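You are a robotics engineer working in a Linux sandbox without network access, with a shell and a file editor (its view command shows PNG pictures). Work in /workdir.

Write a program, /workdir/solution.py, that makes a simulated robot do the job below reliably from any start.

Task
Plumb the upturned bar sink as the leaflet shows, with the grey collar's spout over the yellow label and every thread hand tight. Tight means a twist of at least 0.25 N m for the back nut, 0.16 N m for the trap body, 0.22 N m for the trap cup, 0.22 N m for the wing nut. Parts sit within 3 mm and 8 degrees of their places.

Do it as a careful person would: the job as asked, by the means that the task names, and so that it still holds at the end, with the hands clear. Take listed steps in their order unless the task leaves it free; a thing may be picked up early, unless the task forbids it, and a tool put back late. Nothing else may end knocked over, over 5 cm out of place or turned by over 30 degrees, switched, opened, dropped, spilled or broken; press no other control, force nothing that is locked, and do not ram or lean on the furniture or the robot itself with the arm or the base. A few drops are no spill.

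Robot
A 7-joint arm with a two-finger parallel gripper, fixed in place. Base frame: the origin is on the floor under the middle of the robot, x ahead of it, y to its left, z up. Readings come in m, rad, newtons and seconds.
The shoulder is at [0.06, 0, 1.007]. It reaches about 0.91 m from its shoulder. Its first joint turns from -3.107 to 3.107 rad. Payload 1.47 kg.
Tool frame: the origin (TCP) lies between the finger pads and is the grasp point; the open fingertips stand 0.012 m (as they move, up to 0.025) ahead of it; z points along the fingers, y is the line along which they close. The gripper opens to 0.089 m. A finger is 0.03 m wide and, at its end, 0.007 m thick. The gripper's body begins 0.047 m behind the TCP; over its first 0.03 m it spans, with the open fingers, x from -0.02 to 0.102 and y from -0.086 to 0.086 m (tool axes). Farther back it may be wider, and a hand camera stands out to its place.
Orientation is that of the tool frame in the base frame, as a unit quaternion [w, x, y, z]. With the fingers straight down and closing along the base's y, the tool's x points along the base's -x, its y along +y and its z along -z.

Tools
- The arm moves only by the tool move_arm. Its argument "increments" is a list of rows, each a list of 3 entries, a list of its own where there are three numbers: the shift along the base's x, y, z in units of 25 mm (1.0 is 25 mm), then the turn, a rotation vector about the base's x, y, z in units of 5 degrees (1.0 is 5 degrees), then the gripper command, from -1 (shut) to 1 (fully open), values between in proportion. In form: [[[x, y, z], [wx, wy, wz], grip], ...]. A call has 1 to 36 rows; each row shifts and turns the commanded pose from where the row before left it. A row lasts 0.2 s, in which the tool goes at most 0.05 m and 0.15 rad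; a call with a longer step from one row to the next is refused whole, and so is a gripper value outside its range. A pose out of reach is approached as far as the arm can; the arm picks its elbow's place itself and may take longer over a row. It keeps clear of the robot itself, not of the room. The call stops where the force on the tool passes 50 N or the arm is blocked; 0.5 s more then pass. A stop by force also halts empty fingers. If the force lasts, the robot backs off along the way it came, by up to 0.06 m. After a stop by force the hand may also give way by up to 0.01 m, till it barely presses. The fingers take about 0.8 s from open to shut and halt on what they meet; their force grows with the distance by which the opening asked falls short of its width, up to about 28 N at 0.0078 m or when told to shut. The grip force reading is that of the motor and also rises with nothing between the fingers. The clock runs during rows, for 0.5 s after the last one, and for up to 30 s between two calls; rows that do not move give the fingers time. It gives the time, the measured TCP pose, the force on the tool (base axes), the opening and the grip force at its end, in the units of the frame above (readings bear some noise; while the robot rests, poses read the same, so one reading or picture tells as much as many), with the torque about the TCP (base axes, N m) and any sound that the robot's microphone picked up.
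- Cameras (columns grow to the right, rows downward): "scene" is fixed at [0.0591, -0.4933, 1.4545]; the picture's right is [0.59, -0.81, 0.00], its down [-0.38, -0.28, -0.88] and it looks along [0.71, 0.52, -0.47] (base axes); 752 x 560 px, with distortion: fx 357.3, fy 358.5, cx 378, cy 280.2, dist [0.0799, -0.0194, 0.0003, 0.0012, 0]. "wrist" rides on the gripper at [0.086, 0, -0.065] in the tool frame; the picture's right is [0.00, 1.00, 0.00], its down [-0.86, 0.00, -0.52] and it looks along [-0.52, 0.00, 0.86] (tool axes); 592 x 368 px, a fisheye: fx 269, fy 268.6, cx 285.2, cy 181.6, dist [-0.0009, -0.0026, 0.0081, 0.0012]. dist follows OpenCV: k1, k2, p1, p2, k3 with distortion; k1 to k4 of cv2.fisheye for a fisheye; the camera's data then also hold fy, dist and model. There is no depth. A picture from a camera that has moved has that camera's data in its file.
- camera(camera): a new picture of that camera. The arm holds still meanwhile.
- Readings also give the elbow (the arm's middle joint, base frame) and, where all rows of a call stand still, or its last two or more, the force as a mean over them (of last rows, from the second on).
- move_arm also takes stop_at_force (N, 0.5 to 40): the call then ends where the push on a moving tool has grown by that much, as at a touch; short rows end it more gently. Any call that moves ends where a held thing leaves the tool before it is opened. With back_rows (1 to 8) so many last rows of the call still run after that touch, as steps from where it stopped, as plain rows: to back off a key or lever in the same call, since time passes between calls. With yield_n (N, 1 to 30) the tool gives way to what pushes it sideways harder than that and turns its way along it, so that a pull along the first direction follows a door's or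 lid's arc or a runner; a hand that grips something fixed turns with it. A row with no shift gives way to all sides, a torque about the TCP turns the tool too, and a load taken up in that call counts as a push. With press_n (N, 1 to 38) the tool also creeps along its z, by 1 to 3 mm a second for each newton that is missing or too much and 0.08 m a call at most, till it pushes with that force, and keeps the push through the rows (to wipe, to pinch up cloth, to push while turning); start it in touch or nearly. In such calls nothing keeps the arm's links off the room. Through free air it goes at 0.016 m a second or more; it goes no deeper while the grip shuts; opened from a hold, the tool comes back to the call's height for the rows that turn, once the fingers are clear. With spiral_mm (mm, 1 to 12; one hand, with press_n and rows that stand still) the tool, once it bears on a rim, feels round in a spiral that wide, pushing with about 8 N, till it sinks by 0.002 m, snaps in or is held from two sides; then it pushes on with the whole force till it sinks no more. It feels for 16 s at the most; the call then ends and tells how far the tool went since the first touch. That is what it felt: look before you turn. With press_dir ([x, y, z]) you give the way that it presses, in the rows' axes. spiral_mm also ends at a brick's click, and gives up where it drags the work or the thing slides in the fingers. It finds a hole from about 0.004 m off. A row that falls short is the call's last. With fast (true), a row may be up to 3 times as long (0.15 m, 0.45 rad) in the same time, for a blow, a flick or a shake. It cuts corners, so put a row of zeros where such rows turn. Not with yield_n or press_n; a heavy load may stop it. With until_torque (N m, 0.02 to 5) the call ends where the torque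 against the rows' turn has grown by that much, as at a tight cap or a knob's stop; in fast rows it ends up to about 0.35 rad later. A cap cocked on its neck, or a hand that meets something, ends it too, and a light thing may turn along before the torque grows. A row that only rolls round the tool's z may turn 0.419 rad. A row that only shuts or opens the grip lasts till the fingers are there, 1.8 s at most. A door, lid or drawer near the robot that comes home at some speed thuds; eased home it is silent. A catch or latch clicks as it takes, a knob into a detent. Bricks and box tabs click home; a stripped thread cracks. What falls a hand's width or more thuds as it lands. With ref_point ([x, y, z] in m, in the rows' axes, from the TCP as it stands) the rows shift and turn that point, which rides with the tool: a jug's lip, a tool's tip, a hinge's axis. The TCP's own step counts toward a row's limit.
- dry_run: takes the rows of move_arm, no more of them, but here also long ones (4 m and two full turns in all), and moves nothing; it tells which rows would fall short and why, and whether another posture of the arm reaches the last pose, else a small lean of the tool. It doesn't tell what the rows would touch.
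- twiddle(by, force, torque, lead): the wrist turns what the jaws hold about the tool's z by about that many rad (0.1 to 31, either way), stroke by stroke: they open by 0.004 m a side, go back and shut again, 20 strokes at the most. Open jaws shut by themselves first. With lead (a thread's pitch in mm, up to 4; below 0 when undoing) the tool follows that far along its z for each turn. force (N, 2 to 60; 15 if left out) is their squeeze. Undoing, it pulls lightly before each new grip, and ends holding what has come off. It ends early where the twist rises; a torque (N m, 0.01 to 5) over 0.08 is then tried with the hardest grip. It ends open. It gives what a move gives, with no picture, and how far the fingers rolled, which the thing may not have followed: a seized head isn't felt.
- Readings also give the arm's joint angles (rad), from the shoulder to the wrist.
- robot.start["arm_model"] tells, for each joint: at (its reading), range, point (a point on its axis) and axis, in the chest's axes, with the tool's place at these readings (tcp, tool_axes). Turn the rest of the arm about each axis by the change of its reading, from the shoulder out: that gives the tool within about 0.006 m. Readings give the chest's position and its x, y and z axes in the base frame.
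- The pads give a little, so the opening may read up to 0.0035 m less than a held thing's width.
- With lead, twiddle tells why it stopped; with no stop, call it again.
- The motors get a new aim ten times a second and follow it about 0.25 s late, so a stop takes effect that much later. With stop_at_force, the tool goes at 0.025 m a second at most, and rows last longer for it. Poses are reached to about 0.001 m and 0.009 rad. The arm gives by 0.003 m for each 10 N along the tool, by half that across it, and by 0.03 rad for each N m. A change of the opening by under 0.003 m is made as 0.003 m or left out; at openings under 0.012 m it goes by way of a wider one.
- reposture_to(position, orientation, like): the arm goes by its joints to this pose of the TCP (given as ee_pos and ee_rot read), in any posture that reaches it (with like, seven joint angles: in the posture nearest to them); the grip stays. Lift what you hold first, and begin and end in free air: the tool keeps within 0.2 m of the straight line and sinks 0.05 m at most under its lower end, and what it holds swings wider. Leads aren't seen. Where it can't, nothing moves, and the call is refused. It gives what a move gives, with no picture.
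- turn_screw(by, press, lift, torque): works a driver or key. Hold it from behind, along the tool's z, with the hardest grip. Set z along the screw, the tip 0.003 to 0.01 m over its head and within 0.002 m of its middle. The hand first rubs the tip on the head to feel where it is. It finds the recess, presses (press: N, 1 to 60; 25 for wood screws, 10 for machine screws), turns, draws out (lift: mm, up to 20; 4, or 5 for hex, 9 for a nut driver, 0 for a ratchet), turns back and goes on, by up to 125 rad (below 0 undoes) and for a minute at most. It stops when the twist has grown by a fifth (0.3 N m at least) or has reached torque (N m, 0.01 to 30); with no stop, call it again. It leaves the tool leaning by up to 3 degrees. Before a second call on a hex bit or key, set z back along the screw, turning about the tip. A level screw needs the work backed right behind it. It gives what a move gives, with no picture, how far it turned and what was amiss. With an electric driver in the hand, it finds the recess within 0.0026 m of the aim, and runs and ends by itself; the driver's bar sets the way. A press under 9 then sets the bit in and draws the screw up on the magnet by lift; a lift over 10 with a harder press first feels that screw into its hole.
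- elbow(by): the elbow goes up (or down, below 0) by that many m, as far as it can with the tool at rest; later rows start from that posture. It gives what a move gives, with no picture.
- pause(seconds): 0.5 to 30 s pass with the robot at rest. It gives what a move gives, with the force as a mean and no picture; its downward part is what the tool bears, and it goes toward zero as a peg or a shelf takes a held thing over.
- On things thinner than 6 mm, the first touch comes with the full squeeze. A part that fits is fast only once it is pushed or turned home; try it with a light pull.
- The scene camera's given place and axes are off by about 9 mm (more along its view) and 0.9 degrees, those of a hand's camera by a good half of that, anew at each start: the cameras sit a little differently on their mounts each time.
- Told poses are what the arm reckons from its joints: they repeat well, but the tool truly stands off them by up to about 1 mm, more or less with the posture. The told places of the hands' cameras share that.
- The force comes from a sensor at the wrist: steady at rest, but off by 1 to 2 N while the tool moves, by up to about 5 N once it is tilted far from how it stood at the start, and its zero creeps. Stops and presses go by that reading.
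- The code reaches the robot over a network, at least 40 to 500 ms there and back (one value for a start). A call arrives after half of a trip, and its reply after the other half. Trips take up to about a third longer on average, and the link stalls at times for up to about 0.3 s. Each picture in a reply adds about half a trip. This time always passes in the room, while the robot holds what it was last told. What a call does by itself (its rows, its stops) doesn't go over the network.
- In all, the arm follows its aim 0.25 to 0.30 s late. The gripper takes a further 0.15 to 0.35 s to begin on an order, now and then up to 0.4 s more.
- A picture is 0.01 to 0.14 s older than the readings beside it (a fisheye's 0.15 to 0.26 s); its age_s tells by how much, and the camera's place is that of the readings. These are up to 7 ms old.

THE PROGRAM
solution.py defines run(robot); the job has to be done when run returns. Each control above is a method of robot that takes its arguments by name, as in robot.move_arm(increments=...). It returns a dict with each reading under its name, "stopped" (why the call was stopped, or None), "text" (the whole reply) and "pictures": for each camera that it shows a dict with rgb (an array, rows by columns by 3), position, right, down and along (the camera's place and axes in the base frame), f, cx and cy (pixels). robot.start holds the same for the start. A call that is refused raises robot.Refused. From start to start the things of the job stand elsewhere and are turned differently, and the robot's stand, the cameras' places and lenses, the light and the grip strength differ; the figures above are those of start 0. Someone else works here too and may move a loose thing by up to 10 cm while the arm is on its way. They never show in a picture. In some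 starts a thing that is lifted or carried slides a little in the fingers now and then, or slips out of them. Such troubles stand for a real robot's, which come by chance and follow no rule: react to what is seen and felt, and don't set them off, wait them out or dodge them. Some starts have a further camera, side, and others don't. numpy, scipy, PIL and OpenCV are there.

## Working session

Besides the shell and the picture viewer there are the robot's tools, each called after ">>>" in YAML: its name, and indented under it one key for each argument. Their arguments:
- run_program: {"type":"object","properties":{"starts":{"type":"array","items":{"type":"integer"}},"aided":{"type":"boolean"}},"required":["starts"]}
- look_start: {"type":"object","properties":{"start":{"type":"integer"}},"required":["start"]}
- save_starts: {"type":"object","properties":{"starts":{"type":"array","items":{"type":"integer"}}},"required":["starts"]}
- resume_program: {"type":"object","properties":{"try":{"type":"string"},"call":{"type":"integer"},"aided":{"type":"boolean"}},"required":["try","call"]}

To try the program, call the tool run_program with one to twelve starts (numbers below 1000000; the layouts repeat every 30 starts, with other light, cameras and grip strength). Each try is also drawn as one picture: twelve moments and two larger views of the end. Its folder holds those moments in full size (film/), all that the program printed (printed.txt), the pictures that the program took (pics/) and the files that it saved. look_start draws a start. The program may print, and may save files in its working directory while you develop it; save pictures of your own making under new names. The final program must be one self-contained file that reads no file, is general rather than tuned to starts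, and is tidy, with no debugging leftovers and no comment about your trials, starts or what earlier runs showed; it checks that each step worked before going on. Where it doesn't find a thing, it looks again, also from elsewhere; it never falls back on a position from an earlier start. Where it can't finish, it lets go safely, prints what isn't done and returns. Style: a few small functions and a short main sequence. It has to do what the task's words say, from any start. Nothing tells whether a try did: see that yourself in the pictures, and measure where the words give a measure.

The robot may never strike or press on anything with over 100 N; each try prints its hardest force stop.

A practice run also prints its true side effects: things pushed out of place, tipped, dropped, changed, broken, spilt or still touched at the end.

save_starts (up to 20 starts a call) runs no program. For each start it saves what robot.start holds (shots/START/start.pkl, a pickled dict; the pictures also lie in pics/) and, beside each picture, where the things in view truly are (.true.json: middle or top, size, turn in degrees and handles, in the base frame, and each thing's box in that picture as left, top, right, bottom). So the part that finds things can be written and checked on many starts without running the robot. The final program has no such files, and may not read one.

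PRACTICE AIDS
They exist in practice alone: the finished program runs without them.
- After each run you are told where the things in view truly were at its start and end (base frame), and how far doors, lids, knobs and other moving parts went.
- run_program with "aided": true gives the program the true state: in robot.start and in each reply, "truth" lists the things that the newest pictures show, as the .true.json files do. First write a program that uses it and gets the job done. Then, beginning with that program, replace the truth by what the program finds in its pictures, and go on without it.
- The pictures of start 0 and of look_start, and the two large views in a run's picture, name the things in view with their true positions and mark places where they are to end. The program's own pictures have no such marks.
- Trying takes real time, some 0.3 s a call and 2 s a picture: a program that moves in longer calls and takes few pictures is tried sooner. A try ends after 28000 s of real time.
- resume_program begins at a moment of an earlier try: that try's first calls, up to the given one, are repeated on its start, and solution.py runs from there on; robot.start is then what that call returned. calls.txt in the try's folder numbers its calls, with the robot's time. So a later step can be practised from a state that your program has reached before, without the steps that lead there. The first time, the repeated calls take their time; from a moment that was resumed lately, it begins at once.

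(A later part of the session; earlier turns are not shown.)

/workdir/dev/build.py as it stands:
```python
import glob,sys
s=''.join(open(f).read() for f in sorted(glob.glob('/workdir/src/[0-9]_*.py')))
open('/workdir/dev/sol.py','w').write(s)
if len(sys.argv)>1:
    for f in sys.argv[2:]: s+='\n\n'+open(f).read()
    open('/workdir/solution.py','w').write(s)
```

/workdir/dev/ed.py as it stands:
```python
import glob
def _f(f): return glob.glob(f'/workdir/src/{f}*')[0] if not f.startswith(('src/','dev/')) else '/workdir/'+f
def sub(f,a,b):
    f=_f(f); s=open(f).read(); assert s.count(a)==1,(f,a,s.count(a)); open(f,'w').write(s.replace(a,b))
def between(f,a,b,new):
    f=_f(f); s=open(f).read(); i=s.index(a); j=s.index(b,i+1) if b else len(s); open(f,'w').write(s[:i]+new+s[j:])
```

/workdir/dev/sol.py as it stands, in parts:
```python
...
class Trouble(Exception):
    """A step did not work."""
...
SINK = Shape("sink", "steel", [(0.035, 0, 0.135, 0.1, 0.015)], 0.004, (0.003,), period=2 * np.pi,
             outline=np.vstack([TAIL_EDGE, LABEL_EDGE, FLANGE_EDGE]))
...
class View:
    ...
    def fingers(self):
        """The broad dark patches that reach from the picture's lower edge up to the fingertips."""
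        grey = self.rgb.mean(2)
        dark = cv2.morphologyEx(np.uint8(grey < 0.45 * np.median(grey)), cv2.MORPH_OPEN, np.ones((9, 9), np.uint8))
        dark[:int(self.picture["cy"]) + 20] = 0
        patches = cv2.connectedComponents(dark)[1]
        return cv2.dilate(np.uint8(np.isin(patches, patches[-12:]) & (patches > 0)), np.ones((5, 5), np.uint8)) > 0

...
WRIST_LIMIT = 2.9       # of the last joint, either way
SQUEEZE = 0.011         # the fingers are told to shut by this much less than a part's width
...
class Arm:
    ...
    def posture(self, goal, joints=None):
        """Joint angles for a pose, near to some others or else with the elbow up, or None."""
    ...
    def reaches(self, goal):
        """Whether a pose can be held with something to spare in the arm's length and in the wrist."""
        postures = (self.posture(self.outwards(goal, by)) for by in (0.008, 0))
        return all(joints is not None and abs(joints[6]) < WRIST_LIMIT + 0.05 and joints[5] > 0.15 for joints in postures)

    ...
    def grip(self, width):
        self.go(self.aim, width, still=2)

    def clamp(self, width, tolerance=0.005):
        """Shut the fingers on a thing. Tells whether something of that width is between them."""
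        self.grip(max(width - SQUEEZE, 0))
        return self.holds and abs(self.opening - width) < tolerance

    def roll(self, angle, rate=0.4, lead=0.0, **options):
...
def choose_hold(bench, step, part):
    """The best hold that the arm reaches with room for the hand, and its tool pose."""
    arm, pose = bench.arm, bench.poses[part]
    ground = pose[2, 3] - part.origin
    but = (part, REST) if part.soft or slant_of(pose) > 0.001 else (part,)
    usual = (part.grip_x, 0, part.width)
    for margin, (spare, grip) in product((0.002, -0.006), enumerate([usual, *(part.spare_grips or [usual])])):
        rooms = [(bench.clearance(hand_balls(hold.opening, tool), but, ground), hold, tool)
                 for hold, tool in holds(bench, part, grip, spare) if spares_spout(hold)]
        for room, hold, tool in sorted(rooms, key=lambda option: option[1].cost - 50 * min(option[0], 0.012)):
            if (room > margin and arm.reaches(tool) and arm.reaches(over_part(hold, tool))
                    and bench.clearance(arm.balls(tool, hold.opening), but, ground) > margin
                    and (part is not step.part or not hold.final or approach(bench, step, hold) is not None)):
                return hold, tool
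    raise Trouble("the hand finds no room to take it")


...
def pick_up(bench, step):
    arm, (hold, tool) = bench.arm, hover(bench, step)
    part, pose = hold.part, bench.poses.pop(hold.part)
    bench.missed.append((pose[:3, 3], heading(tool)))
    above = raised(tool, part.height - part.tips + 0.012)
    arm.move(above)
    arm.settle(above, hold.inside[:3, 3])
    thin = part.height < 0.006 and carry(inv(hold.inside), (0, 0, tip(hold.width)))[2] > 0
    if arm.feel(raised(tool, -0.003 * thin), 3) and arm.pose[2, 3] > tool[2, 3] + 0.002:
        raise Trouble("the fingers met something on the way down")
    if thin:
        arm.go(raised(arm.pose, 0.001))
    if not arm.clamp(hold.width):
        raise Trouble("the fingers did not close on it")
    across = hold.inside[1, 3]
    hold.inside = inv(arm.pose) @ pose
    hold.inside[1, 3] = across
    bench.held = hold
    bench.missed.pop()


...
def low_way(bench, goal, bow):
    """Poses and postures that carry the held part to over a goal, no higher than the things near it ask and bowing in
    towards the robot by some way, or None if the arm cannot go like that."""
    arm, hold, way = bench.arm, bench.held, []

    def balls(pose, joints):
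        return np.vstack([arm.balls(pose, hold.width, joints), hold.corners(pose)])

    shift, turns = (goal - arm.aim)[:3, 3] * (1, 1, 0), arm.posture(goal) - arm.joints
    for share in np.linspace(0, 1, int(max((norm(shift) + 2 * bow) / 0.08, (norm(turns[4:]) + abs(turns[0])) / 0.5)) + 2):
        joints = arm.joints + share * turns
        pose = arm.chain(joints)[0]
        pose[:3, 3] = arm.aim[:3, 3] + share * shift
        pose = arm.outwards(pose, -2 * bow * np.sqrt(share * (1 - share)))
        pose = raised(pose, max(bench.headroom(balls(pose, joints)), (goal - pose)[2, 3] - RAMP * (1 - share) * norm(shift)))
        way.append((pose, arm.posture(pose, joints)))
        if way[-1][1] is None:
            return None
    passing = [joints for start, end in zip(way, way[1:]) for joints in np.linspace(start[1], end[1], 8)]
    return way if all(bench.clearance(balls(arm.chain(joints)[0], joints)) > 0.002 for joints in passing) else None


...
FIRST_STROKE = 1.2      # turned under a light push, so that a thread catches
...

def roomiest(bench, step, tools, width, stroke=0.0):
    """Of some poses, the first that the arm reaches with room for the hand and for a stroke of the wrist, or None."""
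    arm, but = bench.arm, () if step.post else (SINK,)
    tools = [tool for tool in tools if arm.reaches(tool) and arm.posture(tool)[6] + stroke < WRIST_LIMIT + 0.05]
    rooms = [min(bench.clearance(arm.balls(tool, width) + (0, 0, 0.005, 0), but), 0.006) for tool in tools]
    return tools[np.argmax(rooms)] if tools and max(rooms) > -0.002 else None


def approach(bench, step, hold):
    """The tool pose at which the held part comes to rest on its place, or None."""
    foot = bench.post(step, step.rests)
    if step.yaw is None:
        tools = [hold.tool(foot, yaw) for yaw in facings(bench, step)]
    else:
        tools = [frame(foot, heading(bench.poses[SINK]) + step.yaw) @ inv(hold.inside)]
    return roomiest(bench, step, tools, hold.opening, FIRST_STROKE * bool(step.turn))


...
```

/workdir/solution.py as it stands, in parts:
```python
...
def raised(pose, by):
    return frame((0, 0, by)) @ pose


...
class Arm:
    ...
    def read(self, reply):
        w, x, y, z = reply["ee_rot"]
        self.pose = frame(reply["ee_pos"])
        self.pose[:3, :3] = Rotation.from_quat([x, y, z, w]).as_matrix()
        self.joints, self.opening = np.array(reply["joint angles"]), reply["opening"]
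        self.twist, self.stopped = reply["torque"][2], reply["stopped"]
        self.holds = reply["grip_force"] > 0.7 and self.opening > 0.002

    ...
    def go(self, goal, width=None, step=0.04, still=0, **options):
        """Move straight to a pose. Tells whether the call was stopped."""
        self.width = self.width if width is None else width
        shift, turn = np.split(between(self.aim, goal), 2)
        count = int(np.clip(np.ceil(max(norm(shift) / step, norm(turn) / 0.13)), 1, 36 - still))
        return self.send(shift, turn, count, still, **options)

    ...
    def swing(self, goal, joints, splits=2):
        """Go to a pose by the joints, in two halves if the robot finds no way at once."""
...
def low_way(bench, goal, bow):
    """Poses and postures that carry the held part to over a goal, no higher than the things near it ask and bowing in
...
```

>>> run_program:
  starts: [301,302,303,304,305,306]

```text
start 301: the program ran to its end; ended at 1518 s after 749 calls; force stops 0; side effects: none; picture: runs/044_start301/film.png
truly, at the start (base frame, m): bar sink middle [0.474, 0.238, 0.818], turned -89.0 degrees; black gasket middle [0.402, 0.537, 0.758], turned -91.0 degrees; overflow collar middle [0.52, 0.653, 0.749], turned -38.0 degrees; black gasket middle [0.4, 0.461, 0.758], turned -91.0 degrees; dip tube middle [0.329, 0.042, 0.777], turned -28.0 degrees; red seal middle [0.478, 0.535, 0.758], turned -91.0 degrees; blue washer middle [0.476, 0.459, 0.758], turned -91.0 degrees; clamp disc middle [0.608, -0.094, 0.744], turned -147.0 degrees; back nut middle [0.41, 0.627, 0.746], turned -99.0 degrees; trap body middle [0.653, 0.155, 0.765], turned -93.0 degrees; trap cup middle [0.782, 0.008, 0.768], turned 150.0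 degrees; wing nut middle [0.479, -0.048, 0.75], turned 82.0 degrees
truly, at the end (base frame, m): bar sink middle [0.472, 0.237, 0.818], turned -89.0 degrees; black gasket middle [0.471, 0.272, 0.865], turned -107.0 degrees; overflow collar middle [0.472, 0.285, 0.854], turned -90.0 degrees; black gasket middle [0.473, 0.272, 0.842], turned -112.0 degrees; dip tube middle [0.472, 0.272, 0.944], turned -14.0 degrees; red seal middle [0.472, 0.272, 0.942], turned -118.0 degrees; clamp disc middle [0.474, 0.127, 0.752], turned 134.0 degrees; back nut middle [0.472, 0.272, 0.874], turned 162.0 degrees; trap body middle [0.487, 0.274, 0.919], turned -84.0 degrees; trap cup middle [0.472, 0.272, 0.973], turned 99.0 degrees; wing nut middle [0.473, 0.127, 0.767], turned -63.0 degrees; seal rest middle [0.439, 0.498, 0.748], turned -91.0 degrees
All parts are fitted.

start 302: the program ran to its end; ended at 1199 s after 709 calls; force stops 0; side effects: none; picture: runs/044_start302/film.png
truly, at the start (base frame, m): bar sink middle [0.501, 0.09, 0.818], turned 87.0 degrees; black gasket middle [0.408, 0.419, 0.758], turned -102.0 degrees; overflow collar middle [0.541, 0.532, 0.749], turned -22.0 degrees; black gasket middle [0.392, 0.345, 0.758], turned -102.0 degrees; dip tube middle [0.334, -0.092, 0.777], turned 163.0 degrees; red seal middle [0.482, 0.404, 0.758], turned -102.0 degrees; blue washer middle [0.467, 0.329, 0.758], turned -102.0 degrees; clamp disc middle [0.392, -0.16, 0.744], turned 9.0 degrees; back nut middle [0.575, 0.403, 0.746], turned -177.0 degrees; trap body middle [0.495, -0.285, 0.765], turned -48.0 degrees; trap cup middle [0.498, -0.154, 0.768], turned 141.0 degrees; wing nut middle [0.329, 0.22, 0.75], turned 54.0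 degrees; waste leaflet middle [0.772, 0.156, 0.873], turned -94.0 degrees
truly, at the end (base frame, m): bar sink middle [0.5, 0.09, 0.818], turned 87.0 degrees; black gasket middle [0.499, 0.056, 0.842], turned -135.0 degrees; overflow collar middle [0.497, 0.042, 0.854], turned 87.0 degrees; black gasket middle [0.499, 0.055, 0.865], turned -143.0 degrees; dip tube middle [0.499, 0.056, 0.944], turned -179.0 degrees; red seal middle [0.498, 0.056, 0.942], turned -144.0 degrees; blue washer middle [0.506, 0.2, 0.746], turned -95.0 degrees; clamp disc middle [0.507, 0.201, 0.752], turned 123.0 degrees; back nut middle [0.499, 0.055, 0.874], turned 144.0 degrees; trap body middle [0.483, 0.056, 0.919], turned 87.0 degrees; trap cup middle [0.499, 0.055, 0.973], turned 153.0 degrees; wing nut middle [0.506, 0.2, 0.767], turned 114.0 degrees; waste leaflet middle [0.772, 0.156, 0.873], turned -94.0 degrees
trap body: the hand finds no room at its place
All parts are fitted.

start 303: the program ran to its end; ended at 1235 s after 698 calls; force stops 0; side effects: none; picture: runs/044_start303/film.png
truly, at the start (base frame, m): bar sink middle [0.527, 0.145, 0.818], turned -90.0 degrees; black gasket middle [0.437, 0.473, 0.758], turned -116.0 degrees; overflow collar middle [0.708, 0.349, 0.749], turned -48.0 degrees; black gasket middle [0.404, 0.405, 0.758], turned -116.0 degrees; dip tube middle [0.56, -0.072, 0.777], turned -10.0 degrees; red seal middle [0.505, 0.44, 0.758], turned -116.0 degrees; blue washer middle [0.473, 0.372, 0.758], turned -116.0 degrees; clamp disc middle [0.724, -0.095, 0.744], turned 132.0 degrees; back nut middle [0.35, 0.249, 0.746], turned 161.0 degrees; trap body middle [0.733, 0.086, 0.765], turned 14.0 degrees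; trap cup middle [0.457, -0.198, 0.768], turned 111.0 degrees; wing nut middle [0.355, 0.078, 0.75], turned -19.0 degrees
truly, at the end (base frame, m): bar sink middle [0.526, 0.144, 0.818], turned -90.0 degrees; black gasket middle [0.526, 0.18, 0.865], turned -124.0 degrees; overflow collar middle [0.526, 0.192, 0.854], turned -91.0 degrees; black gasket middle [0.526, 0.179, 0.842], turned -118.0 degrees; dip tube middle [0.526, 0.179, 0.944], turned 14.0 degrees; red seal middle [0.526, 0.178, 0.942], turned -125.0 degrees; blue washer middle [0.527, 0.034, 0.746], turned 92.0 degrees; clamp disc middle [0.526, 0.035, 0.752], turned 50.0 degrees; back nut middle [0.526, 0.179, 0.874], turned 138.0 degrees; trap body middle [0.541, 0.181, 0.919], turned -84.0 degrees; trap cup middle [0.526, 0.179, 0.973], turned 142.0 degrees; wing nut middle [0.526, 0.034, 0.767], turned 117.0 degrees
red seal: it slipped out of the fingers
All parts are fitted.

start 304: the program ran to its end; ended at 1362 s after 751 calls; force stops 0; side effects: none; picture: runs/044_start304/film.png
truly, at the start (base frame, m): bar sink middle [0.51, 0.199, 0.818], turned -88.0 degrees; black gasket middle [0.417, 0.499, 0.758], turned -97.0 degrees; overflow collar middle [0.456, 0.591, 0.749], turned -11.0 degrees; black gasket middle [0.408, 0.423, 0.758], turned -97.0 degrees; dip tube middle [0.637, -0.029, 0.777], turned -100.0 degrees; red seal middle [0.492, 0.49, 0.758], turned -97.0 degrees; blue washer middle [0.483, 0.414, 0.758], turned -97.0 degrees; clamp disc middle [0.69, 0.066, 0.744], turned -111.0 degrees; back nut middle [0.594, 0.494, 0.746], turned 178.0 degrees; trap body middle [0.472, -0.033, 0.765], turned 178.0 degrees; trap cup middle [0.374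, -0.112, 0.768], turned -178.0 degrees; wing nut middle [0.586, -0.07, 0.75], turned 115.0 degrees
truly, at the end (base frame, m): bar sink middle [0.51, 0.199, 0.818], turned -88.0 degrees; black gasket middle [0.51, 0.234, 0.865], turned -110.0 degrees; overflow collar middle [0.509, 0.247, 0.854], turned -88.0 degrees; black gasket middle [0.509, 0.234, 0.842], turned -116.0 degrees; red seal middle [0.509, 0.235, 0.942], turned -126.0 degrees; clamp disc middle [0.514, 0.09, 0.752], turned 156.0 degrees; back nut middle [0.509, 0.234, 0.874], turned 100.0 degrees; trap body middle [0.525, 0.236, 0.919], turned -83.0 degrees; trap cup middle [0.509, 0.234, 0.973], turned -143.0 degrees; wing nut middle [0.513, 0.089, 0.767], turned -64.0 degrees; seal rest middle [0.45, 0.457, 0.748], turned -97.0 degrees
wing nut: it is not where it was seen
All parts are fitted.

start 305: the program ran to its end; ended at 1235 s after 695 calls; force stops 0; side effects: none; picture: runs/044_start305/film.png
truly, at the start (base frame, m): bar sink middle [0.482, 0.12, 0.818], turned -90.0 degrees; black gasket middle [0.371, 0.468, 0.758], turned -86.0 degrees; overflow collar middle [0.555, 0.413, 0.749], turned 117.0 degrees; black gasket middle [0.377, 0.392, 0.758], turned -86.0 degrees; dip tube middle [0.681, 0.148, 0.777], turned 128.0 degrees; red seal middle [0.447, 0.474, 0.758], turned -86.0 degrees; blue washer middle [0.452, 0.398, 0.758], turned -86.0 degrees; clamp disc middle [0.649, -0.109, 0.744], turned -94.0 degrees; back nut middle [0.589, 0.547, 0.746], turned -132.0 degrees; trap body middle [0.507, -0.175, 0.765], turned -113.0 degrees; trap cup middle [0.353, -0.127, 0.768], turned -174.0 degrees; wing nut middle [0.324, 0.047, 0.75], turned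 -100.0 degrees; seal rest middle [0.412, 0.433, 0.748], turned -86.0 degrees
truly, at the end (base frame, m): bar sink middle [0.482, 0.119, 0.818], turned -90.0 degrees; black gasket middle [0.481, 0.155, 0.865], turned -127.0 degrees; overflow collar middle [0.482, 0.167, 0.854], turned -91.0 degrees; black gasket middle [0.481, 0.155, 0.842], turned -118.0 degrees; dip tube middle [0.483, 0.154, 0.944], turned 120.0 degrees; red seal middle [0.482, 0.155, 0.942], turned -127.0 degrees; clamp disc middle [0.482, 0.008, 0.752], turned -172.0 degrees; back nut middle [0.482, 0.154, 0.874], turned 136.0 degrees; trap body middle [0.497, 0.155, 0.919], turned -86.0 degrees; trap cup middle [0.482, 0.154, 0.973], turned -145.0 degrees; wing nut middle [0.482, 0.009, 0.767], turned 122.0 degrees
lower black gasket: it slipped out of the fingers
All parts are fitted.

start 306: the program ran to its end; ended at 1625 s after 806 calls; force stops 0; side effects: none; picture: runs/044_start306/film.png
truly, at the start (base frame, m): bar sink middle [0.616, 0.073, 0.818], turned 94.0 degrees; black gasket middle [0.542, 0.385, 0.758], turned -100.0 degrees; overflow collar middle [0.743, 0.331, 0.749], turned -142.0 degrees; black gasket middle [0.529, 0.311, 0.758], turned -100.0 degrees; dip tube middle [0.689, -0.233, 0.777], turned -48.0 degrees; red seal middle [0.616, 0.372, 0.758], turned -100.0 degrees; blue washer middle [0.603, 0.298, 0.758], turned -100.0 degrees; clamp disc middle [0.587, -0.261, 0.744], turned -141.0 degrees; back nut middle [0.418, 0.268, 0.746], turned 56.0 degrees; trap body middle [0.492, -0.207, 0.765], turned -82.0 degrees; trap cup middle [0.669, -0.151, 0.768], turned -130.0 degrees; wing nut middle [0.44, 0.054, 0.75], turned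 112.0 degrees
truly, at the end (base frame, m): bar sink middle [0.615, 0.073, 0.818], turned 94.0 degrees; black gasket middle [0.618, 0.037, 0.865], turned -132.0 degrees; overflow collar middle [0.618, 0.024, 0.854], turned 94.0 degrees; black gasket middle [0.618, 0.039, 0.842], turned -130.0 degrees; dip tube middle [0.689, -0.233, 0.777], turned -48.0 degrees; red seal middle [0.611, 0.095, 0.842], turned 28.0 degrees; blue washer middle [0.606, 0.182, 0.746], turned -85.0 degrees; clamp disc middle [0.606, 0.182, 0.752], turned -15.0 degrees; back nut middle [0.617, 0.038, 0.874], turned 14.0 degrees; trap body middle [0.602, 0.034, 0.92], turned 103.0 degrees; trap cup middle [0.669, -0.151, 0.768], turned -130.0 degrees; wing nut middle [0.606, 0.182, 0.767], turned 113.0 degrees; waste leaflet middle [0.925, 0.219, 0.873], turned -86.0 degrees
red seal: a move was stopped (the held thing left the tool; the commanded pose is now the measured one)
red seal: the fingers did not close on it
red seal: the fingers did not close on it
red seal: the fingers did not close on it
red seal: the fingers did not close on it
red seal: the fingers did not close on it
red seal: it is not on its post
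red seal: it is not on its post
Not done: red seal, dip tube, trap cup
```

```bash
cd /workdir/dev; ls ../runs | tail -8; grep -n "@@\|fitted" ../runs/044_start306/log.txt | cut -c1-160
```

```text
043_start244
043_start245
044_start301
044_start302
044_start303
044_start304
044_start305
044_start306
96:## fitted blue washer   t=138.7 n=72
144:## fitted clamp disc   t=214.6 n=108
277:## fitted wing nut   t=449.4 n=217
328:## fitted lower black gasket   t=520.1 n=256
410:## fitted overflow collar   t=668.0 n=325
456:## fitted upper black gasket   t=730.5 n=359
539:## fitted back nut   t=880.9 n=429
667:## fitted trap body   t=1122.8 n=541
690:@@ red seal: a move was stopped (the held thing left the tool; the commanded pose is now the measured one)
729:@@ red seal: the fingers did not close on it
776:@@ red seal: the fingers did not close on it
824:@@ red seal: the fingers did not close on it
864:@@ red seal: the fingers did not close on it
905:@@ red seal: the fingers did not close on it
945:@@ red seal: it is not on its post
982:@@ red seal: it is not on its post
984:@@ Not done: red seal, dip tube, trap cup
```

View /workdir/runs/044_start306/film.png

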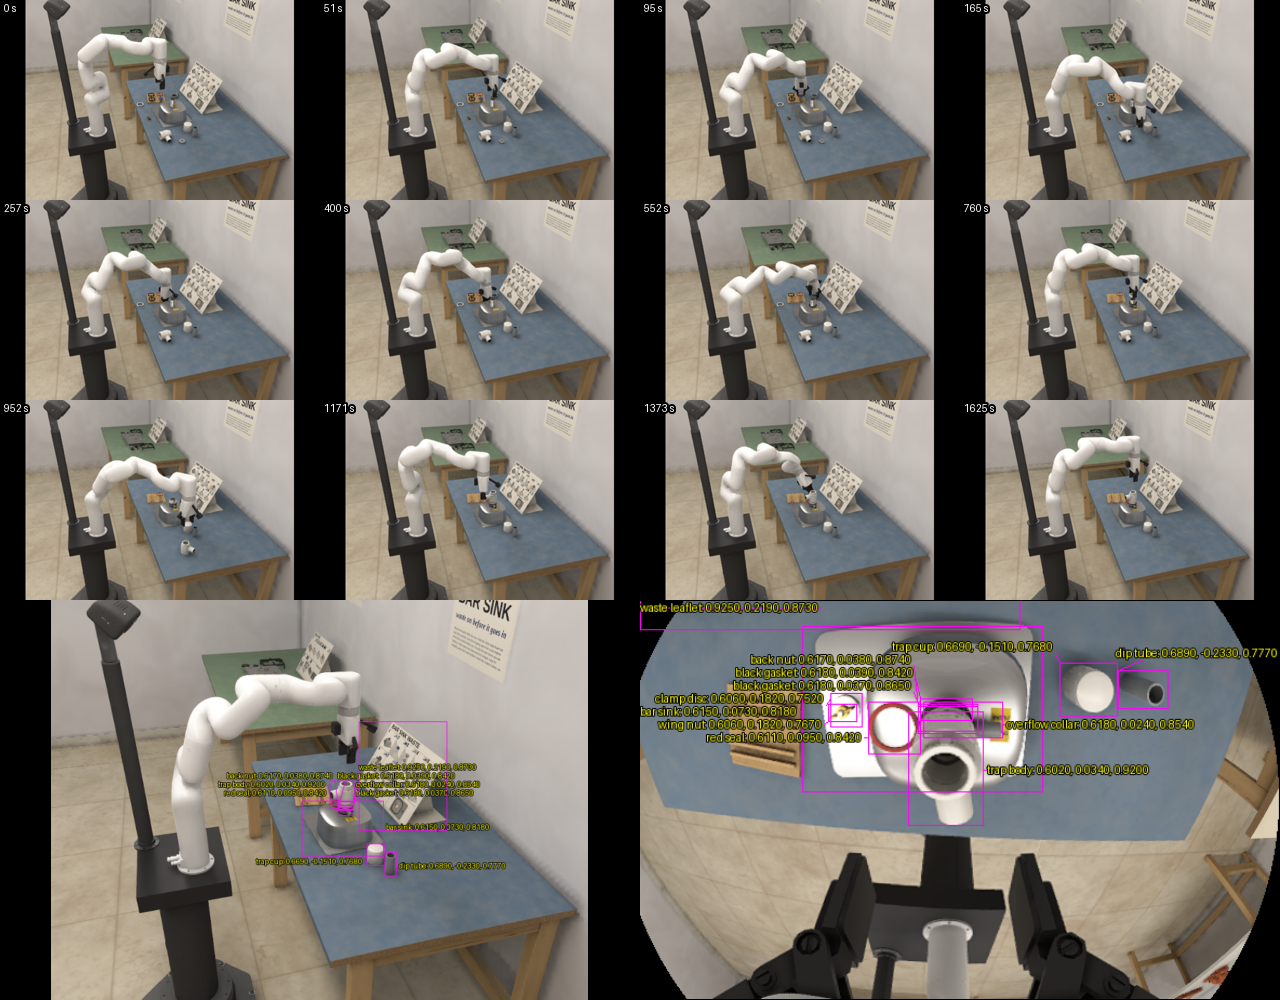

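```bash
cd /workdir/dev; sed -n '676,692p;708,730p;758,777p;808,825p;852,865p;893,906p' ../runs/044_start306/log.txt | cut -c1-250
```

```text
549 1147.3 pick_up>pick_up mov [0.6022, 0.3929, 0.798] y0.59 t0 j0.05 F[0.6, 0.6, -1.3] T-0.01 o0.0212 g0.1 
550 1149.5 pick_up>pick_up>settle mov [0.6031, 0.3914, 0.7971] y0.59 t0 j0.04 F[0.3, 0.3, -1.2] T-0.01 o0.0212 g0.1 
551 1150.8 pick_up>pick_up>settle mov [0.603, 0.3915, 0.7971] y0.59 t0 j0.04 F[0.3, 0.3, -1.2] T-0.01 o0.0212 g0.1 
552 1152.2 pick_up>pick_up>settle mov [0.6032, 0.3926, 0.797] y0.59 t0 j0.05 F[0.4, 0.2, -1.2] T-0.01 o0.0212 g0.1 
553 1153.6 pick_up>pick_up>settle mov [0.6027, 0.3922, 0.7969] y0.59 t0 j0.05 F[0.3, 0.3, -1.1] T-0.01 o0.0212 g0.0 
554 1156.3 pick_up>pick_up>feel mov [0.6026, 0.3923, 0.7806] y0.59 t0 j0.05 F[0.0, -0.1, -0.6] T-0.01 o0.0212 g0.0 STOP stopped in row 7: the force on the tool changed by as much as was asked; the commanded pose now lies on the ro
555 1157.5 pick_up>pick_up mov [0.6027, 0.3924, 0.7816] y0.59 t0 j0.05 F[0.4, 0.0, -1.1] T-0.02 o0.0212 g0.1 
556 1159.5 pick_up>pick_up>grip mov [0.6027, 0.3925, 0.7816] y0.59 t0 j0.05 F[0.4, 0.2, -0.9] T-0.01 o0.0101 g22.7 
## way sink low=[0.8, 0.81, 0.9, 0.99, 1.0, 1.03] j=[0.61, 0.91, 0.03, 1.23, -0.03, 1.0, 0.05] at [0.5652 0.0587 1.0265] yaw 4.1
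557 1160.9 line_up>sight_post>bring mov [0.6023, 0.3916, 0.8033] y0.59 t0 j0.05 F[0.6, 0.3, -1.3] T-0.02 o0.0101 g23.0 
558 1162.4 line_up>sight_post>bring rep [0.5951, 0.3252, 0.8081] y0.49 t0 j0.06 F[0.6, 0.4, -1.0] T-0.01 o0.0101 g23.1 
559 1163.8 line_up>sight_post>bring rep [0.5878, 0.2586, 0.903] y0.39 t1 j0.07 F[0.2, 0.4, -0.9] T-0.02 o0.0101 g23.0 
560 1165.3 line_up>sight_post>bring rep [0.5803, 0.1922, 0.9889] y0.28 t0 j0.08 F[0.0, 0.6, -1.2] T-0.01 o0.0097 g22.7 
561 1166.9 line_up>sight_post>bring rep [0.5752, 0.1256, 1.0036] y0.18 t0 j0.05 F[0.2, 0.6, -1.7] T-0.01 o0.0 g18.3 STOP the held thing left the tool; the commanded pose is now the measured one heard: thud
@@ red seal: a move was stopped (the held thing left the tool; the commanded pose is now the measured one)
562 1168.2 survey>travel mov [0.5755, 0.1262, 1.0408] y0.18 t0 j0.06 F[0.2, 0.3, -1.0] T-0.01 o0.0 g18.8 
563 1170.0 survey>travel rep [0.4849, -0.1469, 1.04] y-0.33 t0 j-0.00 F[0.3, 0.3, -1.3] T-0.01 o0.0 g17.7 
579 1192.9 survey>travel mov [0.6756, 0.074, 1.0402] y0.12 t31 j-0.01 F[-0.2, 0.4, -1.1] T-0.03 o0.0 g18.3 
580 survey camera
581 1195.3 survey>travel rep [0.6356, -0.2311, 1.0398] y-0.38 t31 j-0.02 F[-0.6, 0.1, -1.4] T0.0 o0.0 g18.0 
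582 1196.5 survey>travel mov [0.6359, -0.23, 1.0399] y-0.38 t31 j-0.01 F[-0.2, 0.2, -1.5] T-0.02 o0.0 g18.9 
583 survey camera
## survey trap cup score=0.82 form=0 at [ 0.669 -0.152  0.74 ] yaw 0.0
## survey dip tube score=0.36 form=0 at [ 0.687 -0.233  0.74 ] yaw 0.0
## survey red seal score=0.29 form=0 at [0.6187 0.104  0.84  ] yaw 0.0
584 1203.9 seek>hover>travel rep [0.6317, 0.1245, 1.0382] y-0.82 t34 j1.49 F[-0.3, 0.0, -1.4] T0.02 o0.0 g18.7 
585 1209.6 seek>hover>travel mov [0.6319, 0.1243, 0.9177] y-0.81 t34 j1.69 F[0.0, -0.1, -1.6] T0.0 o0.0208 g0.1 
586 seek>hover camera
## locate red seal score=0.52 share=0.6 slant=0.0 form=0 all=[[0.52, 0.6]] at [0.6192 0.1019 0.84  ] yaw 0.0
587 1213.0 pick_up>pick_up>hover>travel mov [0.6316, 0.1243, 1.0374] y-0.82 t34 j1.49 F[0.0, -0.1, -1.6] T-0.01 o0.0208 g0.0 
588 1214.2 pick_up>pick_up>hover>travel rep [0.6328, 0.1218, 1.0385] y-0.82 t34 j1.49 F[0.0, 0.0, -1.5] T0.0 o0.0208 g0.0 
589 1220.0 pick_up>pick_up>hover>travel mov [0.6323, 0.1215, 0.9178] y-0.82 t34 j1.69 F[-0.1, 0.4, -1.0] T-0.01 o0.0208 g0.1 
590 pick_up>pick_up>hover camera
## locate red seal score=0.52 share=0.65 slant=0.0 form=0 all=[[0.52, 0.65]] at [0.6193 0.1017 0.84  ] yaw 0.0
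591 1222.0 pick_up>pick_up mov [0.6328, 0.1218, 0.8855] y-0.82 t34 j1.75 F[0.0, 0.2, -1.4] T-0.02 o0.0208 g0.1 
592 1224.6 pick_up>pick_up>feel mov [0.6323, 0.1222, 0.8685] y-0.82 t34 j1.79 F[-0.4, -0.4, -0.7] T0.05 o0.0208 g0.0 STOP stopped in row 7: the force on the tool changed by as much as was asked; the commanded pose now lies on the ro
593 1225.8 pick_up>pick_up mov [0.6333, 0.1217, 0.8699] y-0.82 t34 j1.78 F[-0.2, -0.2, -1.5] T0.02 o0.0208 g0.2 
594 1228.0 pick_up>pick_up>grip mov [0.6332, 0.1217, 0.8698] y-0.82 t34 j1.78 F[-0.2, -0.4, -1.3] T0.03 o0.0048 g21.3 
@@ red seal: the fingers did not close on it
595 1229.9 free_hand>grip mov [0.6332, 0.1217, 0.8697] y-0.82 t34 j1.78 F[-0.1, -0.2, -1.5] T0.02 o0.0168 g0.0 
620 1275.5 seek>hover>travel mov [0.5796, 0.1151, 0.9882] y-2.42 t34 j2.69 F[0.9, 0.0, -1.1] T-0.05 o0.0208 g0.1 
621 1279.5 seek>hover>travel mov [0.6092, 0.122, 0.9191] y-2.42 t34 j2.70 F[1.4, 0.5, -0.8] T-0.04 o0.0208 g0.1 
622 seek>hover camera
## locate red seal score=0.49 share=0.66 slant=0.0 form=0 all=[[0.49, 0.66]] at [0.6185 0.1013 0.84  ] yaw 0.0
623 1282.7 pick_up>pick_up>hover>travel mov [0.5789, 0.1151, 0.9875] y-2.42 t35 j2.69 F[0.5, -0.3, -2.0] T-0.05 o0.0208 g0.0 
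624 1284.0 pick_up>pick_up>hover>travel mov [0.5594, 0.1113, 1.0384] y-2.42 t34 j2.67 F[0.7, 0.2, -1.1] T-0.03 o0.0208 g0.1 
625 1285.4 pick_up>pick_up>hover>travel mov [0.5074, 0.0999, 1.037] y-2.42 t34 j2.72 F[1.0, -0.5, -1.5] T-0.1 o0.0208 g0.0 
626 1287.9 pick_up>pick_up>hover>travel rep [0.6324, 0.1215, 1.038] y-0.82 t34 j1.50 F[0.3, -0.1, -1.3] T-0.01 o0.0208 g0.1 
627 1293.7 pick_up>pick_up>hover>travel mov [0.6321, 0.1213, 0.918] y-0.82 t34 j1.69 F[0.0, 0.0, -1.6] T0.01 o0.0208 g0.1 
628 pick_up>pick_up>hover camera
## locate red seal score=0.53 share=0.65 slant=0.0 form=0 all=[[0.53, 0.65]] at [0.6181 0.1008 0.84  ] yaw 0.0
629 1295.7 pick_up>pick_up mov [0.631, 0.1206, 0.8852] y-0.82 t34 j1.75 F[0.3, -0.3, -1.3] T0.0 o0.0208 g0.2 
630 1297.1 pick_up>pick_up>settle mov [0.6327, 0.1215, 0.8859] y-0.82 t34 j1.75 F[0.4, -0.4, -1.3] T0.0 o0.0208 g0.1 
631 1298.5 pick_up>pick_up>settle mov [0.6313, 0.1206, 0.8847] y-0.82 t34 j1.75 F[0.4, -0.3, -1.5] T-0.01 o0.0208 g0.0 
632 1299.8 pick_up>pick_up>settle mov [0.6313, 0.1207, 0.8846] y-0.82 t34 j1.75 F[0.5, -0.3, -1.5] T0.0 o0.0208 g0.1 
633 1302.2 pick_up>pick_up>feel mov [0.6316, 0.1211, 0.8686] y-0.82 t34 j1.79 F[0.5, 0.6, 0.5] T-0.02 o0.0208 g0.1 
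634 1303.6 pick_up>pick_up mov [0.6313, 0.1208, 0.8691] y-0.82 t34 j1.78 F[0.6, 0.2, -2.0] T-0.05 o0.0208 g0.0 
635 1305.5 pick_up>pick_up>grip mov [0.6312, 0.121, 0.8697] y-0.82 t34 j1.78 F[0.5, 0.0, -1.6] T-0.03 o0.0048 g20.8 
@@ red seal: the fingers did not close on it
636 1307.3 free_hand>grip mov [0.6312, 0.121, 0.8697] y-0.82 t34 j1.78 F[0.7, 0.1, -2.0] T-0.04 o0.0168 g0.0 
## locate red seal score=0.48 share=0.62 slant=0.0 form=0 all=[[0.48, 0.62]] at [0.6172 0.1    0.84  ] yaw 0.0
664 1361.6 pick_up>pick_up>hover>travel mov [0.5873, 0.118, 0.9884] y-2.42 t34 j2.66 F[0.4, 0.0, -0.6] T-0.02 o0.0208 g0.0 
665 1363.1 pick_up>pick_up>hover>travel mov [0.5585, 0.1112, 1.0381] y-2.42 t34 j2.65 F[0.4, -0.1, -1.6] T-0.03 o0.0208 g0.1 
666 1364.7 pick_up>pick_up>hover>travel mov [0.5063, 0.0996, 1.0385] y-2.42 t34 j2.73 F[0.6, 0.3, -1.2] T-0.02 o0.0208 g0.0 
667 1367.1 pick_up>pick_up>hover>travel rep [0.6296, 0.1206, 1.038] y-0.82 t39 j1.58 F[-0.1, 0.3, -1.8] T-0.02 o0.0208 g0.0 
668 1372.9 pick_up>pick_up>hover>travel mov [0.6289, 0.1216, 0.9175] y-0.82 t39 j1.81 F[0.4, -0.1, -1.7] T-0.02 o0.0208 g0.1 
669 pick_up>pick_up>hover camera
## locate red seal score=0.49 share=0.62 slant=0.0 form=0 all=[[0.49, 0.62]] at [0.6167 0.0995 0.84  ] yaw 0.0
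670 1374.8 pick_up>pick_up mov [0.6289, 0.1213, 0.8861] y-0.83 t39 j1.88 F[0.6, 0.0, -1.4] T-0.03 o0.0208 g0.1 
671 1376.2 pick_up>pick_up>settle mov [0.6293, 0.1206, 0.8844] y-0.82 t39 j1.88 F[0.3, -0.3, -1.4] T0.0 o0.0208 g0.0 
672 1377.6 pick_up>pick_up>settle mov [0.6281, 0.1211, 0.8852] y-0.82 t39 j1.88 F[0.0, -0.6, -1.5] T0.04 o0.0208 g0.1 
673 1378.9 pick_up>pick_up>settle mov [0.6293, 0.1204, 0.8853] y-0.82 t39 j1.87 F[0.0, -0.5, -1.6] T0.04 o0.0208 g0.1 
674 1380.3 pick_up>pick_up>settle mov [0.6292, 0.1204, 0.8852] y-0.82 t39 j1.87 F[-0.1, -0.6, -1.7] T0.04 o0.0208 g0.1 
675 1383.0 pick_up>pick_up>feel mov [0.6291, 0.121, 0.8683] y-0.82 t39 j1.91 F[-0.1, -0.4, -1.1] T0.01 o0.0208 g0.3 STOP stopped in row 7: the force on the tool changed by as much as was asked; the commanded pose now lies on the ro
676 1384.1 pick_up>pick_up mov [0.629, 0.121, 0.8692] y-0.82 t39 j1.91 F[0.2, 0.1, -1.7] T-0.01 o0.0208 g0.1 
677 1386.3 pick_up>pick_up>grip mov [0.629, 0.121, 0.8692] y-0.82 t39 j1.91 F[0.2, 0.1, -1.8] T-0.01 o0.0048 g21.0 
@@ red seal: the fingers did not close on it
678 1388.3 free_hand>grip mov [0.629, 0.1209, 0.8692] y-0.82 t39 j1.91 F[0.1, 0.0, -1.7] T0.0 o0.0168 g0.1 
702 1431.1 seek>hover>travel mov [0.6233, 0.1247, 0.918] y-0.62 t39 j1.72 F[0.2, 0.1, -1.3] T-0.01 o0.0208 g0.1 
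703 seek>hover camera
## locate red seal score=0.5 share=0.61 slant=0.0 form=0 all=[[0.5, 0.61]] at [0.6155 0.0984 0.84  ] yaw 0.0
704 1434.4 pick_up>pick_up>hover>travel mov [0.6237, 0.124, 1.0379] y-0.62 t39 j1.43 F[-0.3, 0.6, -1.8] T-0.03 o0.0208 g0.0 
705 1435.8 pick_up>pick_up>hover>travel rep [0.6217, 0.1235, 1.0379] y-0.62 t44 j1.54 F[0.4, 0.3, -1.4] T-0.04 o0.0208 g0.0 
706 1441.5 pick_up>pick_up>hover>travel mov [0.6222, 0.1229, 0.9175] y-0.62 t43 j1.85 F[-0.2, 0.0, -1.5] T0.02 o0.0208 g0.1 
707 pick_up>pick_up>hover camera
## locate red seal score=0.5 share=0.65 slant=0.0 form=0 all=[[0.5, 0.65]] at [0.6153 0.0984 0.84  ] yaw 0.0
708 1443.5 pick_up>pick_up mov [0.6215, 0.1228, 0.8846] y-0.62 t43 j1.94 F[-0.3, 0.2, -1.6] T0.0 o0.0208 g0.1 
709 1445.9 pick_up>pick_up>feel mov [0.622, 0.1229, 0.8679] y-0.62 t44 j1.99 F[0.6, 0.0, 0.2] T-0.03 o0.0208 g0.5 
710 1447.1 pick_up>pick_up mov [0.6216, 0.123, 0.8683] y-0.63 t44 j1.99 F[0.3, 0.3, -1.8] T-0.03 o0.0208 g0.0 
711 1449.3 pick_up>pick_up>grip mov [0.6222, 0.1231, 0.8688] y-0.62 t43 j1.99 F[0.6, 0.2, -1.8] T-0.04 o0.0048 g21.7 
@@ red seal: the fingers did not close on it
712 1451.2 free_hand>grip mov [0.6222, 0.1231, 0.8688] y-0.62 t43 j1.99 F[0.5, 0.3, -2.0] T-0.04 o0.0168 g0.1 
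737 seek>hover camera
## locate red seal score=0.51 share=0.6 slant=0.0 form=0 all=[[0.51, 0.6]] at [0.6137 0.0967 0.84  ] yaw 0.0
738 1499.9 pick_up>pick_up>hover>travel mov [0.6198, 0.1224, 1.0377] y-0.62 t43 j1.53 F[0.2, 0.0, -1.5] T0.0 o0.0208 g0.1 
739 1501.3 pick_up>pick_up>hover>travel rep [0.6137, 0.1227, 1.0382] y-0.43 t48 j1.50 F[0.0, -0.1, -1.9] T0.03 o0.0208 g0.0 
740 1507.1 pick_up>pick_up>hover>travel mov [0.6127, 0.1224, 0.9165] y-0.43 t48 j1.93 F[0.4, -0.2, -2.1] T0.01 o0.0208 g0.1 
741 pick_up>pick_up>hover camera
## locate red seal score=0.46 share=0.65 slant=0.0 form=0 all=[[0.46, 0.65]] at [0.614  0.0964 0.84  ] yaw 0.0
742 1508.9 pick_up>pick_up mov [0.6141, 0.1224, 0.884] y-0.43 t48 j2.06 F[0.3, 0.1, -2.0] T-0.02 o0.0208 g0.1 
743 1510.3 pick_up>pick_up>settle mov [0.6138, 0.1221, 0.8837] y-0.43 t48 j2.06 F[0.1, 0.3, -2.2] T-0.03 o0.0208 g0.0 
744 1512.9 pick_up>pick_up>feel mov [0.6135, 0.1221, 0.8672] y-0.43 t48 j2.12 F[0.1, 0.1, -1.4] T-0.01 o0.0208 g0.2 STOP stopped in row 7: the force on the tool changed by as much as was asked; the commanded pose now lies on the ro
745 1514.1 pick_up>pick_up mov [0.6136, 0.1221, 0.8684] y-0.43 t48 j2.12 F[0.1, 0.1, -1.6] T-0.01 o0.0208 g0.0 
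746 1516.1 pick_up>pick_up>grip mov [0.6138, 0.1219, 0.8687] y-0.43 t48 j2.11 F[0.4, -0.4, -1.3] T0.04 o0.0048 g21.1 
@@ red seal: the fingers did not close on it
747 1518.0 free_hand>grip mov [0.6135, 0.1221, 0.8684] y-0.43 t48 j2.12 F[-0.2, -0.2, -2.1] T0.04 o0.0168 g0.0 
```

```bash
cd /workdir/dev; n=$(grep -n "@@ trap body" ../runs/044_start302/log.txt | cut -d: -f1); sed -n "$((n-14)),$((n+3))p" ../runs/044_start302/log.txt | cut -c1-230; grep -n "fitted\|@@" ../runs/044_start302/log.txt | cut -c1-100;  grep -n "fitted\|@@" ../runs/044_start301/log.txt | cut -c1-100; for s in 301 302 303 304 305 306; do echo $s; grep "## stroke" ../runs/044_start$s/log.txt | awk '{print $3,$4,$5,$6}' | awk '{k=$1 $2; a[k]=$0} END{for(k in a) printf "%s | ", a[k]; print ""}'; done
```

```text
451 762.2 pick_up>pick_up>hover>travel mov [0.5719, -0.227, 1.0269] y0.63 t0 j-1.06 F[-0.7, 0.1, -0.4] T0.02 o0.06 g0.2 
452 764.7 pick_up>pick_up>hover>travel rep [0.5716, -0.2277, 0.9756] y-0.82 t0 j0.39 F[-0.3, 0.1, -0.1] T0.01 o0.06 g0.1 
453 766.5 pick_up>pick_up>hover>travel mov [0.6007, -0.2402, 0.9763] y-0.82 t0 j0.39 F[-0.2, 0.2, -0.2] T0.01 o0.06 g0.2 
454 770.9 pick_up>pick_up>hover>travel mov [0.6008, -0.2401, 0.8823] y-0.81 t0 j0.39 F[-0.5, 0.2, -0.2] T0.01 o0.06 g0.1 
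455 pick_up>pick_up>hover camera
## locate trap body score=0.47 share=0.63 slant=0.0 form=1 all=[[0.46, 0.32], [0.47, 0.63], [0.45, 0.2], [0.42, 0.27], [0.33, 0.33], [0.32, 0.35], [0.47, 0.18]] at [ 0.6004 -0.2408  0.74  ] yaw 48.8
456 779.3 pick_up>pick_up mov [0.6008, -0.241, 0.8519] y-0.82 t0 j0.38 F[-0.7, 0.4, 0.2] T0.02 o0.06 g0.1 
457 780.1 pick_up>pick_up mov [0.5998, -0.2403, 0.8471] y-0.81 t0 j0.38 F[-0.2, 0.1, -0.2] T0.02 o0.06 g0.0 
458 781.1 pick_up>pick_up>settle mov [0.5998, -0.2405, 0.8491] y-0.81 t0 j0.38 F[-0.2, 0.1, -0.1] T0.01 o0.06 g0.1 
459 782.1 pick_up>pick_up>settle mov [0.6006, -0.2414, 0.8489] y-0.81 t0 j0.38 F[-0.2, -0.1, -0.1] T0.01 o0.06 g0.0 
460 783.2 pick_up>pick_up>settle mov [0.6005, -0.2397, 0.8501] y-0.81 t0 j0.38 F[-0.1, 0.2, -0.1] T0.02 o0.06 g0.1 
461 784.2 pick_up>pick_up>settle mov [0.6004, -0.2411, 0.8499] y-0.82 t0 j0.38 F[-0.3, 0.2, 0.1] T0.02 o0.06 g0.0 
462 786.6 pick_up>pick_up>feel mov [0.6004, -0.2409, 0.8237] y-0.81 t0 j0.38 F[-0.4, 0.3, 0.0] T0.01 o0.06 g0.1 
463 788.4 pick_up>pick_up>grip mov [0.6004, -0.2409, 0.8239] y-0.81 t0 j0.38 F[-0.5, 0.3, 0.3] T0.01 o0.0448 g28.1 
@@ trap body: the hand finds no room at its place
## way sink low=[0.87, 0.87, 0.87] j=[-0.39, 0.56, -0.04, 1.69, 0.03, 0.89, 0.38] at [ 0.6    -0.2401  0.8689] yaw -84.1
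464 789.4 free_hand>set_aside>bring mov [0.5998, -0.2408, 0.868] y-0.82 t0 j0.38 F[-0.6, 0.0, -1.0] T0.0 o0.0448 g27.3 
465 790.5 free_hand>set_aside>bring rep [0.6003, -0.2408, 0.8686] y-1.14 t0 j0.71 F[-0.3, 0.1, -0.8] T0.01 o0.0448 g27.9 
99:## fitted blue washer   t=108.6 n=75
146:## fitted clamp disc   t=166.3 n=110
278:## fitted wing nut   t=351.7 n=218
331:## fitted lower black gasket   t=412.6 n=258
409:## fitted overflow collar   t=531.1 n=323
452:## fitted upper black gasket   t=576.5 n=354
538:## fitted back nut   t=711.1 n=427
579:@@ trap body: the hand finds no room at its place
706:## fitted trap body   t=962.6 n=571
755:## fitted red seal   t=1018.9 n=608
791:## fitted dip tube   t=1061.5 n=634
878:## fitted trap cup   t=1197.4 n=708
880:@@ All parts are fitted.
103:## fitted blue washer   t=144.0 n=79
150:## fitted clamp disc   t=212.7 n=114
287:## fitted wing nut   t=441.8 n=227
332:## fitted lower black gasket   t=503.0 n=260
421:## fitted overflow collar   t=663.3 n=336
470:## fitted upper black gasket   t=731.1 n=373
584:## fitted back nut   t=944.3 n=471
713:## fitted trap body   t=1181.7 n=584
760:## fitted red seal   t=1250.8 n=619
800:## fitted dip tube   t=1306.5 n=649
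915:## fitted trap cup   t=1516.6 n=748
917:@@ All parts are fitted.
301
back nut turned=18.7 twist=0.67 | trap cup turned=19.06 twist=0.36 | wing nut turned=35.6 twist=0.33 | trap body turned=18.69 twist=0.26 | 
302
back nut turned=18.97 twist=0.58 | trap cup turned=19.01 twist=0.51 | wing nut turned=33.71 twist=0.35 | trap body turned=18.72 twist=0.26 | 
303
back nut turned=18.54 twist=0.39 | trap cup turned=19.11 twist=0.33 | wing nut turned=34.34 twist=0.33 | trap body turned=18.64 twist=0.26 | 
304
back nut turned=18.54 twist=0.37 | trap cup turned=18.99 twist=0.48 | wing nut turned=34.69 twist=0.34 | trap body turned=18.65 twist=0.26 | 
305
back nut turned=18.96 twist=0.46 | trap cup turned=19.03 twist=0.36 | wing nut turned=35.59 twist=0.32 | trap body turned=18.64 twist=0.26 | 
306
back nut turned=18.07 twist=0.36 | wing nut turned=34.17 twist=0.4 | trap body turned=18.3 twist=0.3 | 
```

```bash
cd /workdir/dev; cp -r ../src /tmp/src_044; cat > p.py <<'EOF'
from ed import *
sub('3_','''    def clamp(self, width, tolerance=0.005):
        """Shut the fingers on a thing. Tells whether something of that width is between them."""
        self.grip(max(width - SQUEEZE, 0))
        return self.holds and abs(self.opening - width) < tolerance
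''','''    def clamp(self, width, curved=False):
        """Shut the fingers on a thing. Tells whether something of that width is between them; a curved wall is
        thinner between the corners of leaning fingers."""
        self.grip(max(width - SQUEEZE, 0))
        return self.holds and self.opening < width + 0.005 and (curved or self.opening > width - 0.005)
''')
sub('5_','''    if not arm.clamp(hold.width):
        raise Trouble("the fingers did not close on it")''','''    if not arm.clamp(hold.width, curved=hold.width < part.bore):
        raise Trouble("the fingers did not close on it")''')
sub('5_','approach(bench, step, hold) is not None)','approach(bench, step, hold, 0.05) is not None)')
sub('6_','''def roomiest(bench, step, tools, width, stroke=0.0):
    """Of some poses, the first that the arm reaches with room for the hand and for a stroke of the wrist, or None."""
    arm, but = bench.arm, () if step.post else (SINK,)
    tools = [tool for tool in tools if arm.reaches(tool) and arm.posture(tool)[6] + stroke < WRIST_LIMIT + 0.05]
''','''def roomiest(bench, step, tools, width, turns=(0,)):
    """Of some poses, the first that the arm reaches with room for the hand and for some turns of the wrist, or None."""
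    arm, but = bench.arm, () if step.post else (SINK,)
    tools = [tool for tool in tools if arm.reaches(tool) and max(abs(arm.posture(tool)[6] + turns)) < WRIST_LIMIT + 0.05]
''')
sub('6_','''def approach(bench, step, hold):
    """The tool pose at which the held part comes to rest on its place, or None."""''','''def approach(bench, step, hold, spare=0.0):
    """The tool pose at which the held part comes to rest on its place with some turn of the wrist to spare, or None."""''')
sub('6_','hold.opening, FIRST_STROKE * bool(step.turn))','hold.opening, (-spare, FIRST_STROKE * bool(step.turn) + spare))')
sub('5_','''    shift, turns = (goal - arm.aim)[:3, 3] * (1, 1, 0), arm.posture(goal) - arm.joints
''','''    if arm.posture(goal) is None:
        return None
    shift, turns = (goal - arm.aim)[:3, 3] * (1, 1, 0), arm.posture(goal) - arm.joints
''')
EOF
python3 p.py; cd ..; python3 dev/build.py; cd dev; (timeout 550 python3 t19.py 2 5 8 14 20 26 > /tmp/t19a.txt 2>&1 &) ; timeout 550 python3 t19.py 1 4 6 9 10 12 > /tmp/t19b.txt 2>&1; sleep 8; cat /tmp/t19a.txt /tmp/t19b.txt | cut -c1-260 | tail -40
```

```text
2 was:2,17 dis:5,18 nut:5,18 gas:5,19 col*:2,5 col:7,20 gas:4,19 nut:5,20 bod*:6,10 bod:8,20 sea:5,24 tub:3,26 cup:3,29 7
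5 was:7,17 dis:4,18 nut:3,18 gas:5,19 col:8,20 gas:4,19 nut*:4,7 nut:4,20 bod*:8,8 bod:5,20 sea:5,24 tub:4,26 cup:4,29 7
8 was:10,17 dis:7,18 nut:5,18 gas:4,19 col:8,20 gas:3,19 nut*:4,5 nut:5,20 bod*:8,11 bod:6,20 sea:4,24 tub:5,26 cup:4,29 7
14 was:7,17 dis:5,18 nut:6,18 gas:4,19 col*:6,9 col:5,20 gas:3,19 nut*:3,9 nut:4,20 bod*:5,14 bod:6,20 sea:4,24 tub:6,26 cup:4,29 10
20 was:7,17 dis:6,18 nut*:4,9 nut:7,18 gas:4,19 col*:5,8 col:4,20 gas:3,19 nut*:10,14 nut:5,20 bod*:7,8 bod:5,20 sea:4,24 tub:4,26 cup:4,29 12
1 was:7,17 dis:5,18 nut:7,18 gas:4,19 col*:9,12 col:7,20 gas:3,19 nut*:6,12 nut:3,20 bod*:9,11 bod:5,20 sea:4,24 tub:3,26 cup*:3,5 cup:5,29 11
4 was:6,17 dis:4,18 nut*:7,9 nut:7,18 gas:4,19 col*:2,5 col:5,20 gas:3,19 nut*:5,12 nut:3,20 bod*:11,11 bod:5,20 sea:4,24 tub:4,26 cup:5,29 8
6 was:2,17 dis:6,18 nut:3,18 gas:5,19 col*:4,5 col:6,20 gas:4,19 nut:4,20 bod*:7,8 bod:7,20 sea:5,24 tub:4,26 cup:3,29 7
9 was:4,17 dis:6,18 nut:6,18 gas:4,19 col*:4,5 col:4,20 gas:3,19 nut:5,20 bod*:7,9 bod:5,20 sea:4,24 tub:5,26 cup:4,29 7
10 was:5,17 dis:6,18 nut:6,18 gas:4,19 col:3,20 gas:4,19 nut*:4,5 nut:6,20 bod*:7,10 bod:10,20 sea:4,24 tub:3,26 cup:5,29 7
12 was:7,17 dis:4,18 nut*:9,8 nut:7,18 gas:4,19 col:3,20 gas:3,19 nut:4,20 bod*:8,10 bod:5,20 sea:4,24 tub:4,26 cup:5,29 6
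```

```bash
cd /workdir; cat > dev/drops2.py <<'EOF'

_bring=bring; _dropped=set(); _rng=np.random.default_rng()
_ODDS={'blue washer':.3,'clamp disc':.3,'wing nut':.3,'lower black gasket':.3,'upper black gasket':.3,'overflow collar':.3,'back nut':.3,'trap body':.25,'red seal':.3,'dip tube':.3,'trap cup':.3}
def bring(bench,*goals):
    hold=bench.held; arm=bench.arm
    if hold and hold.part.name not in _dropped and _rng.random()<_ODDS[hold.part.name]:
        _dropped.add(hold.part.name)
        way=next(filter(None,(low_way(bench,goals[-1],bow) for bow in (0,0.1,0.2))),None)
        if way:
            k=_rng.integers(1,len(way)); arm.go(way[0][0],step=0.025)
            for pose,joints in way[1:k+1]: arm.swing(pose,joints)
            w=arm.width; arm.grip(hold.opening+0.004); arm.go(raised(arm.aim,0.02)); arm.grip(w)
            raise Trouble(f'INJECTED DROP {k}/{len(way)-1} at {np.round(arm.aim[:3,3],3)}')
    _bring(bench,*goals)
EOF
python3 dev/build.py x dev/shim.py dev/drops2.py; python3 -c "import ast;ast.parse(open('solution.py').read())"
```

```text
(no output)
```

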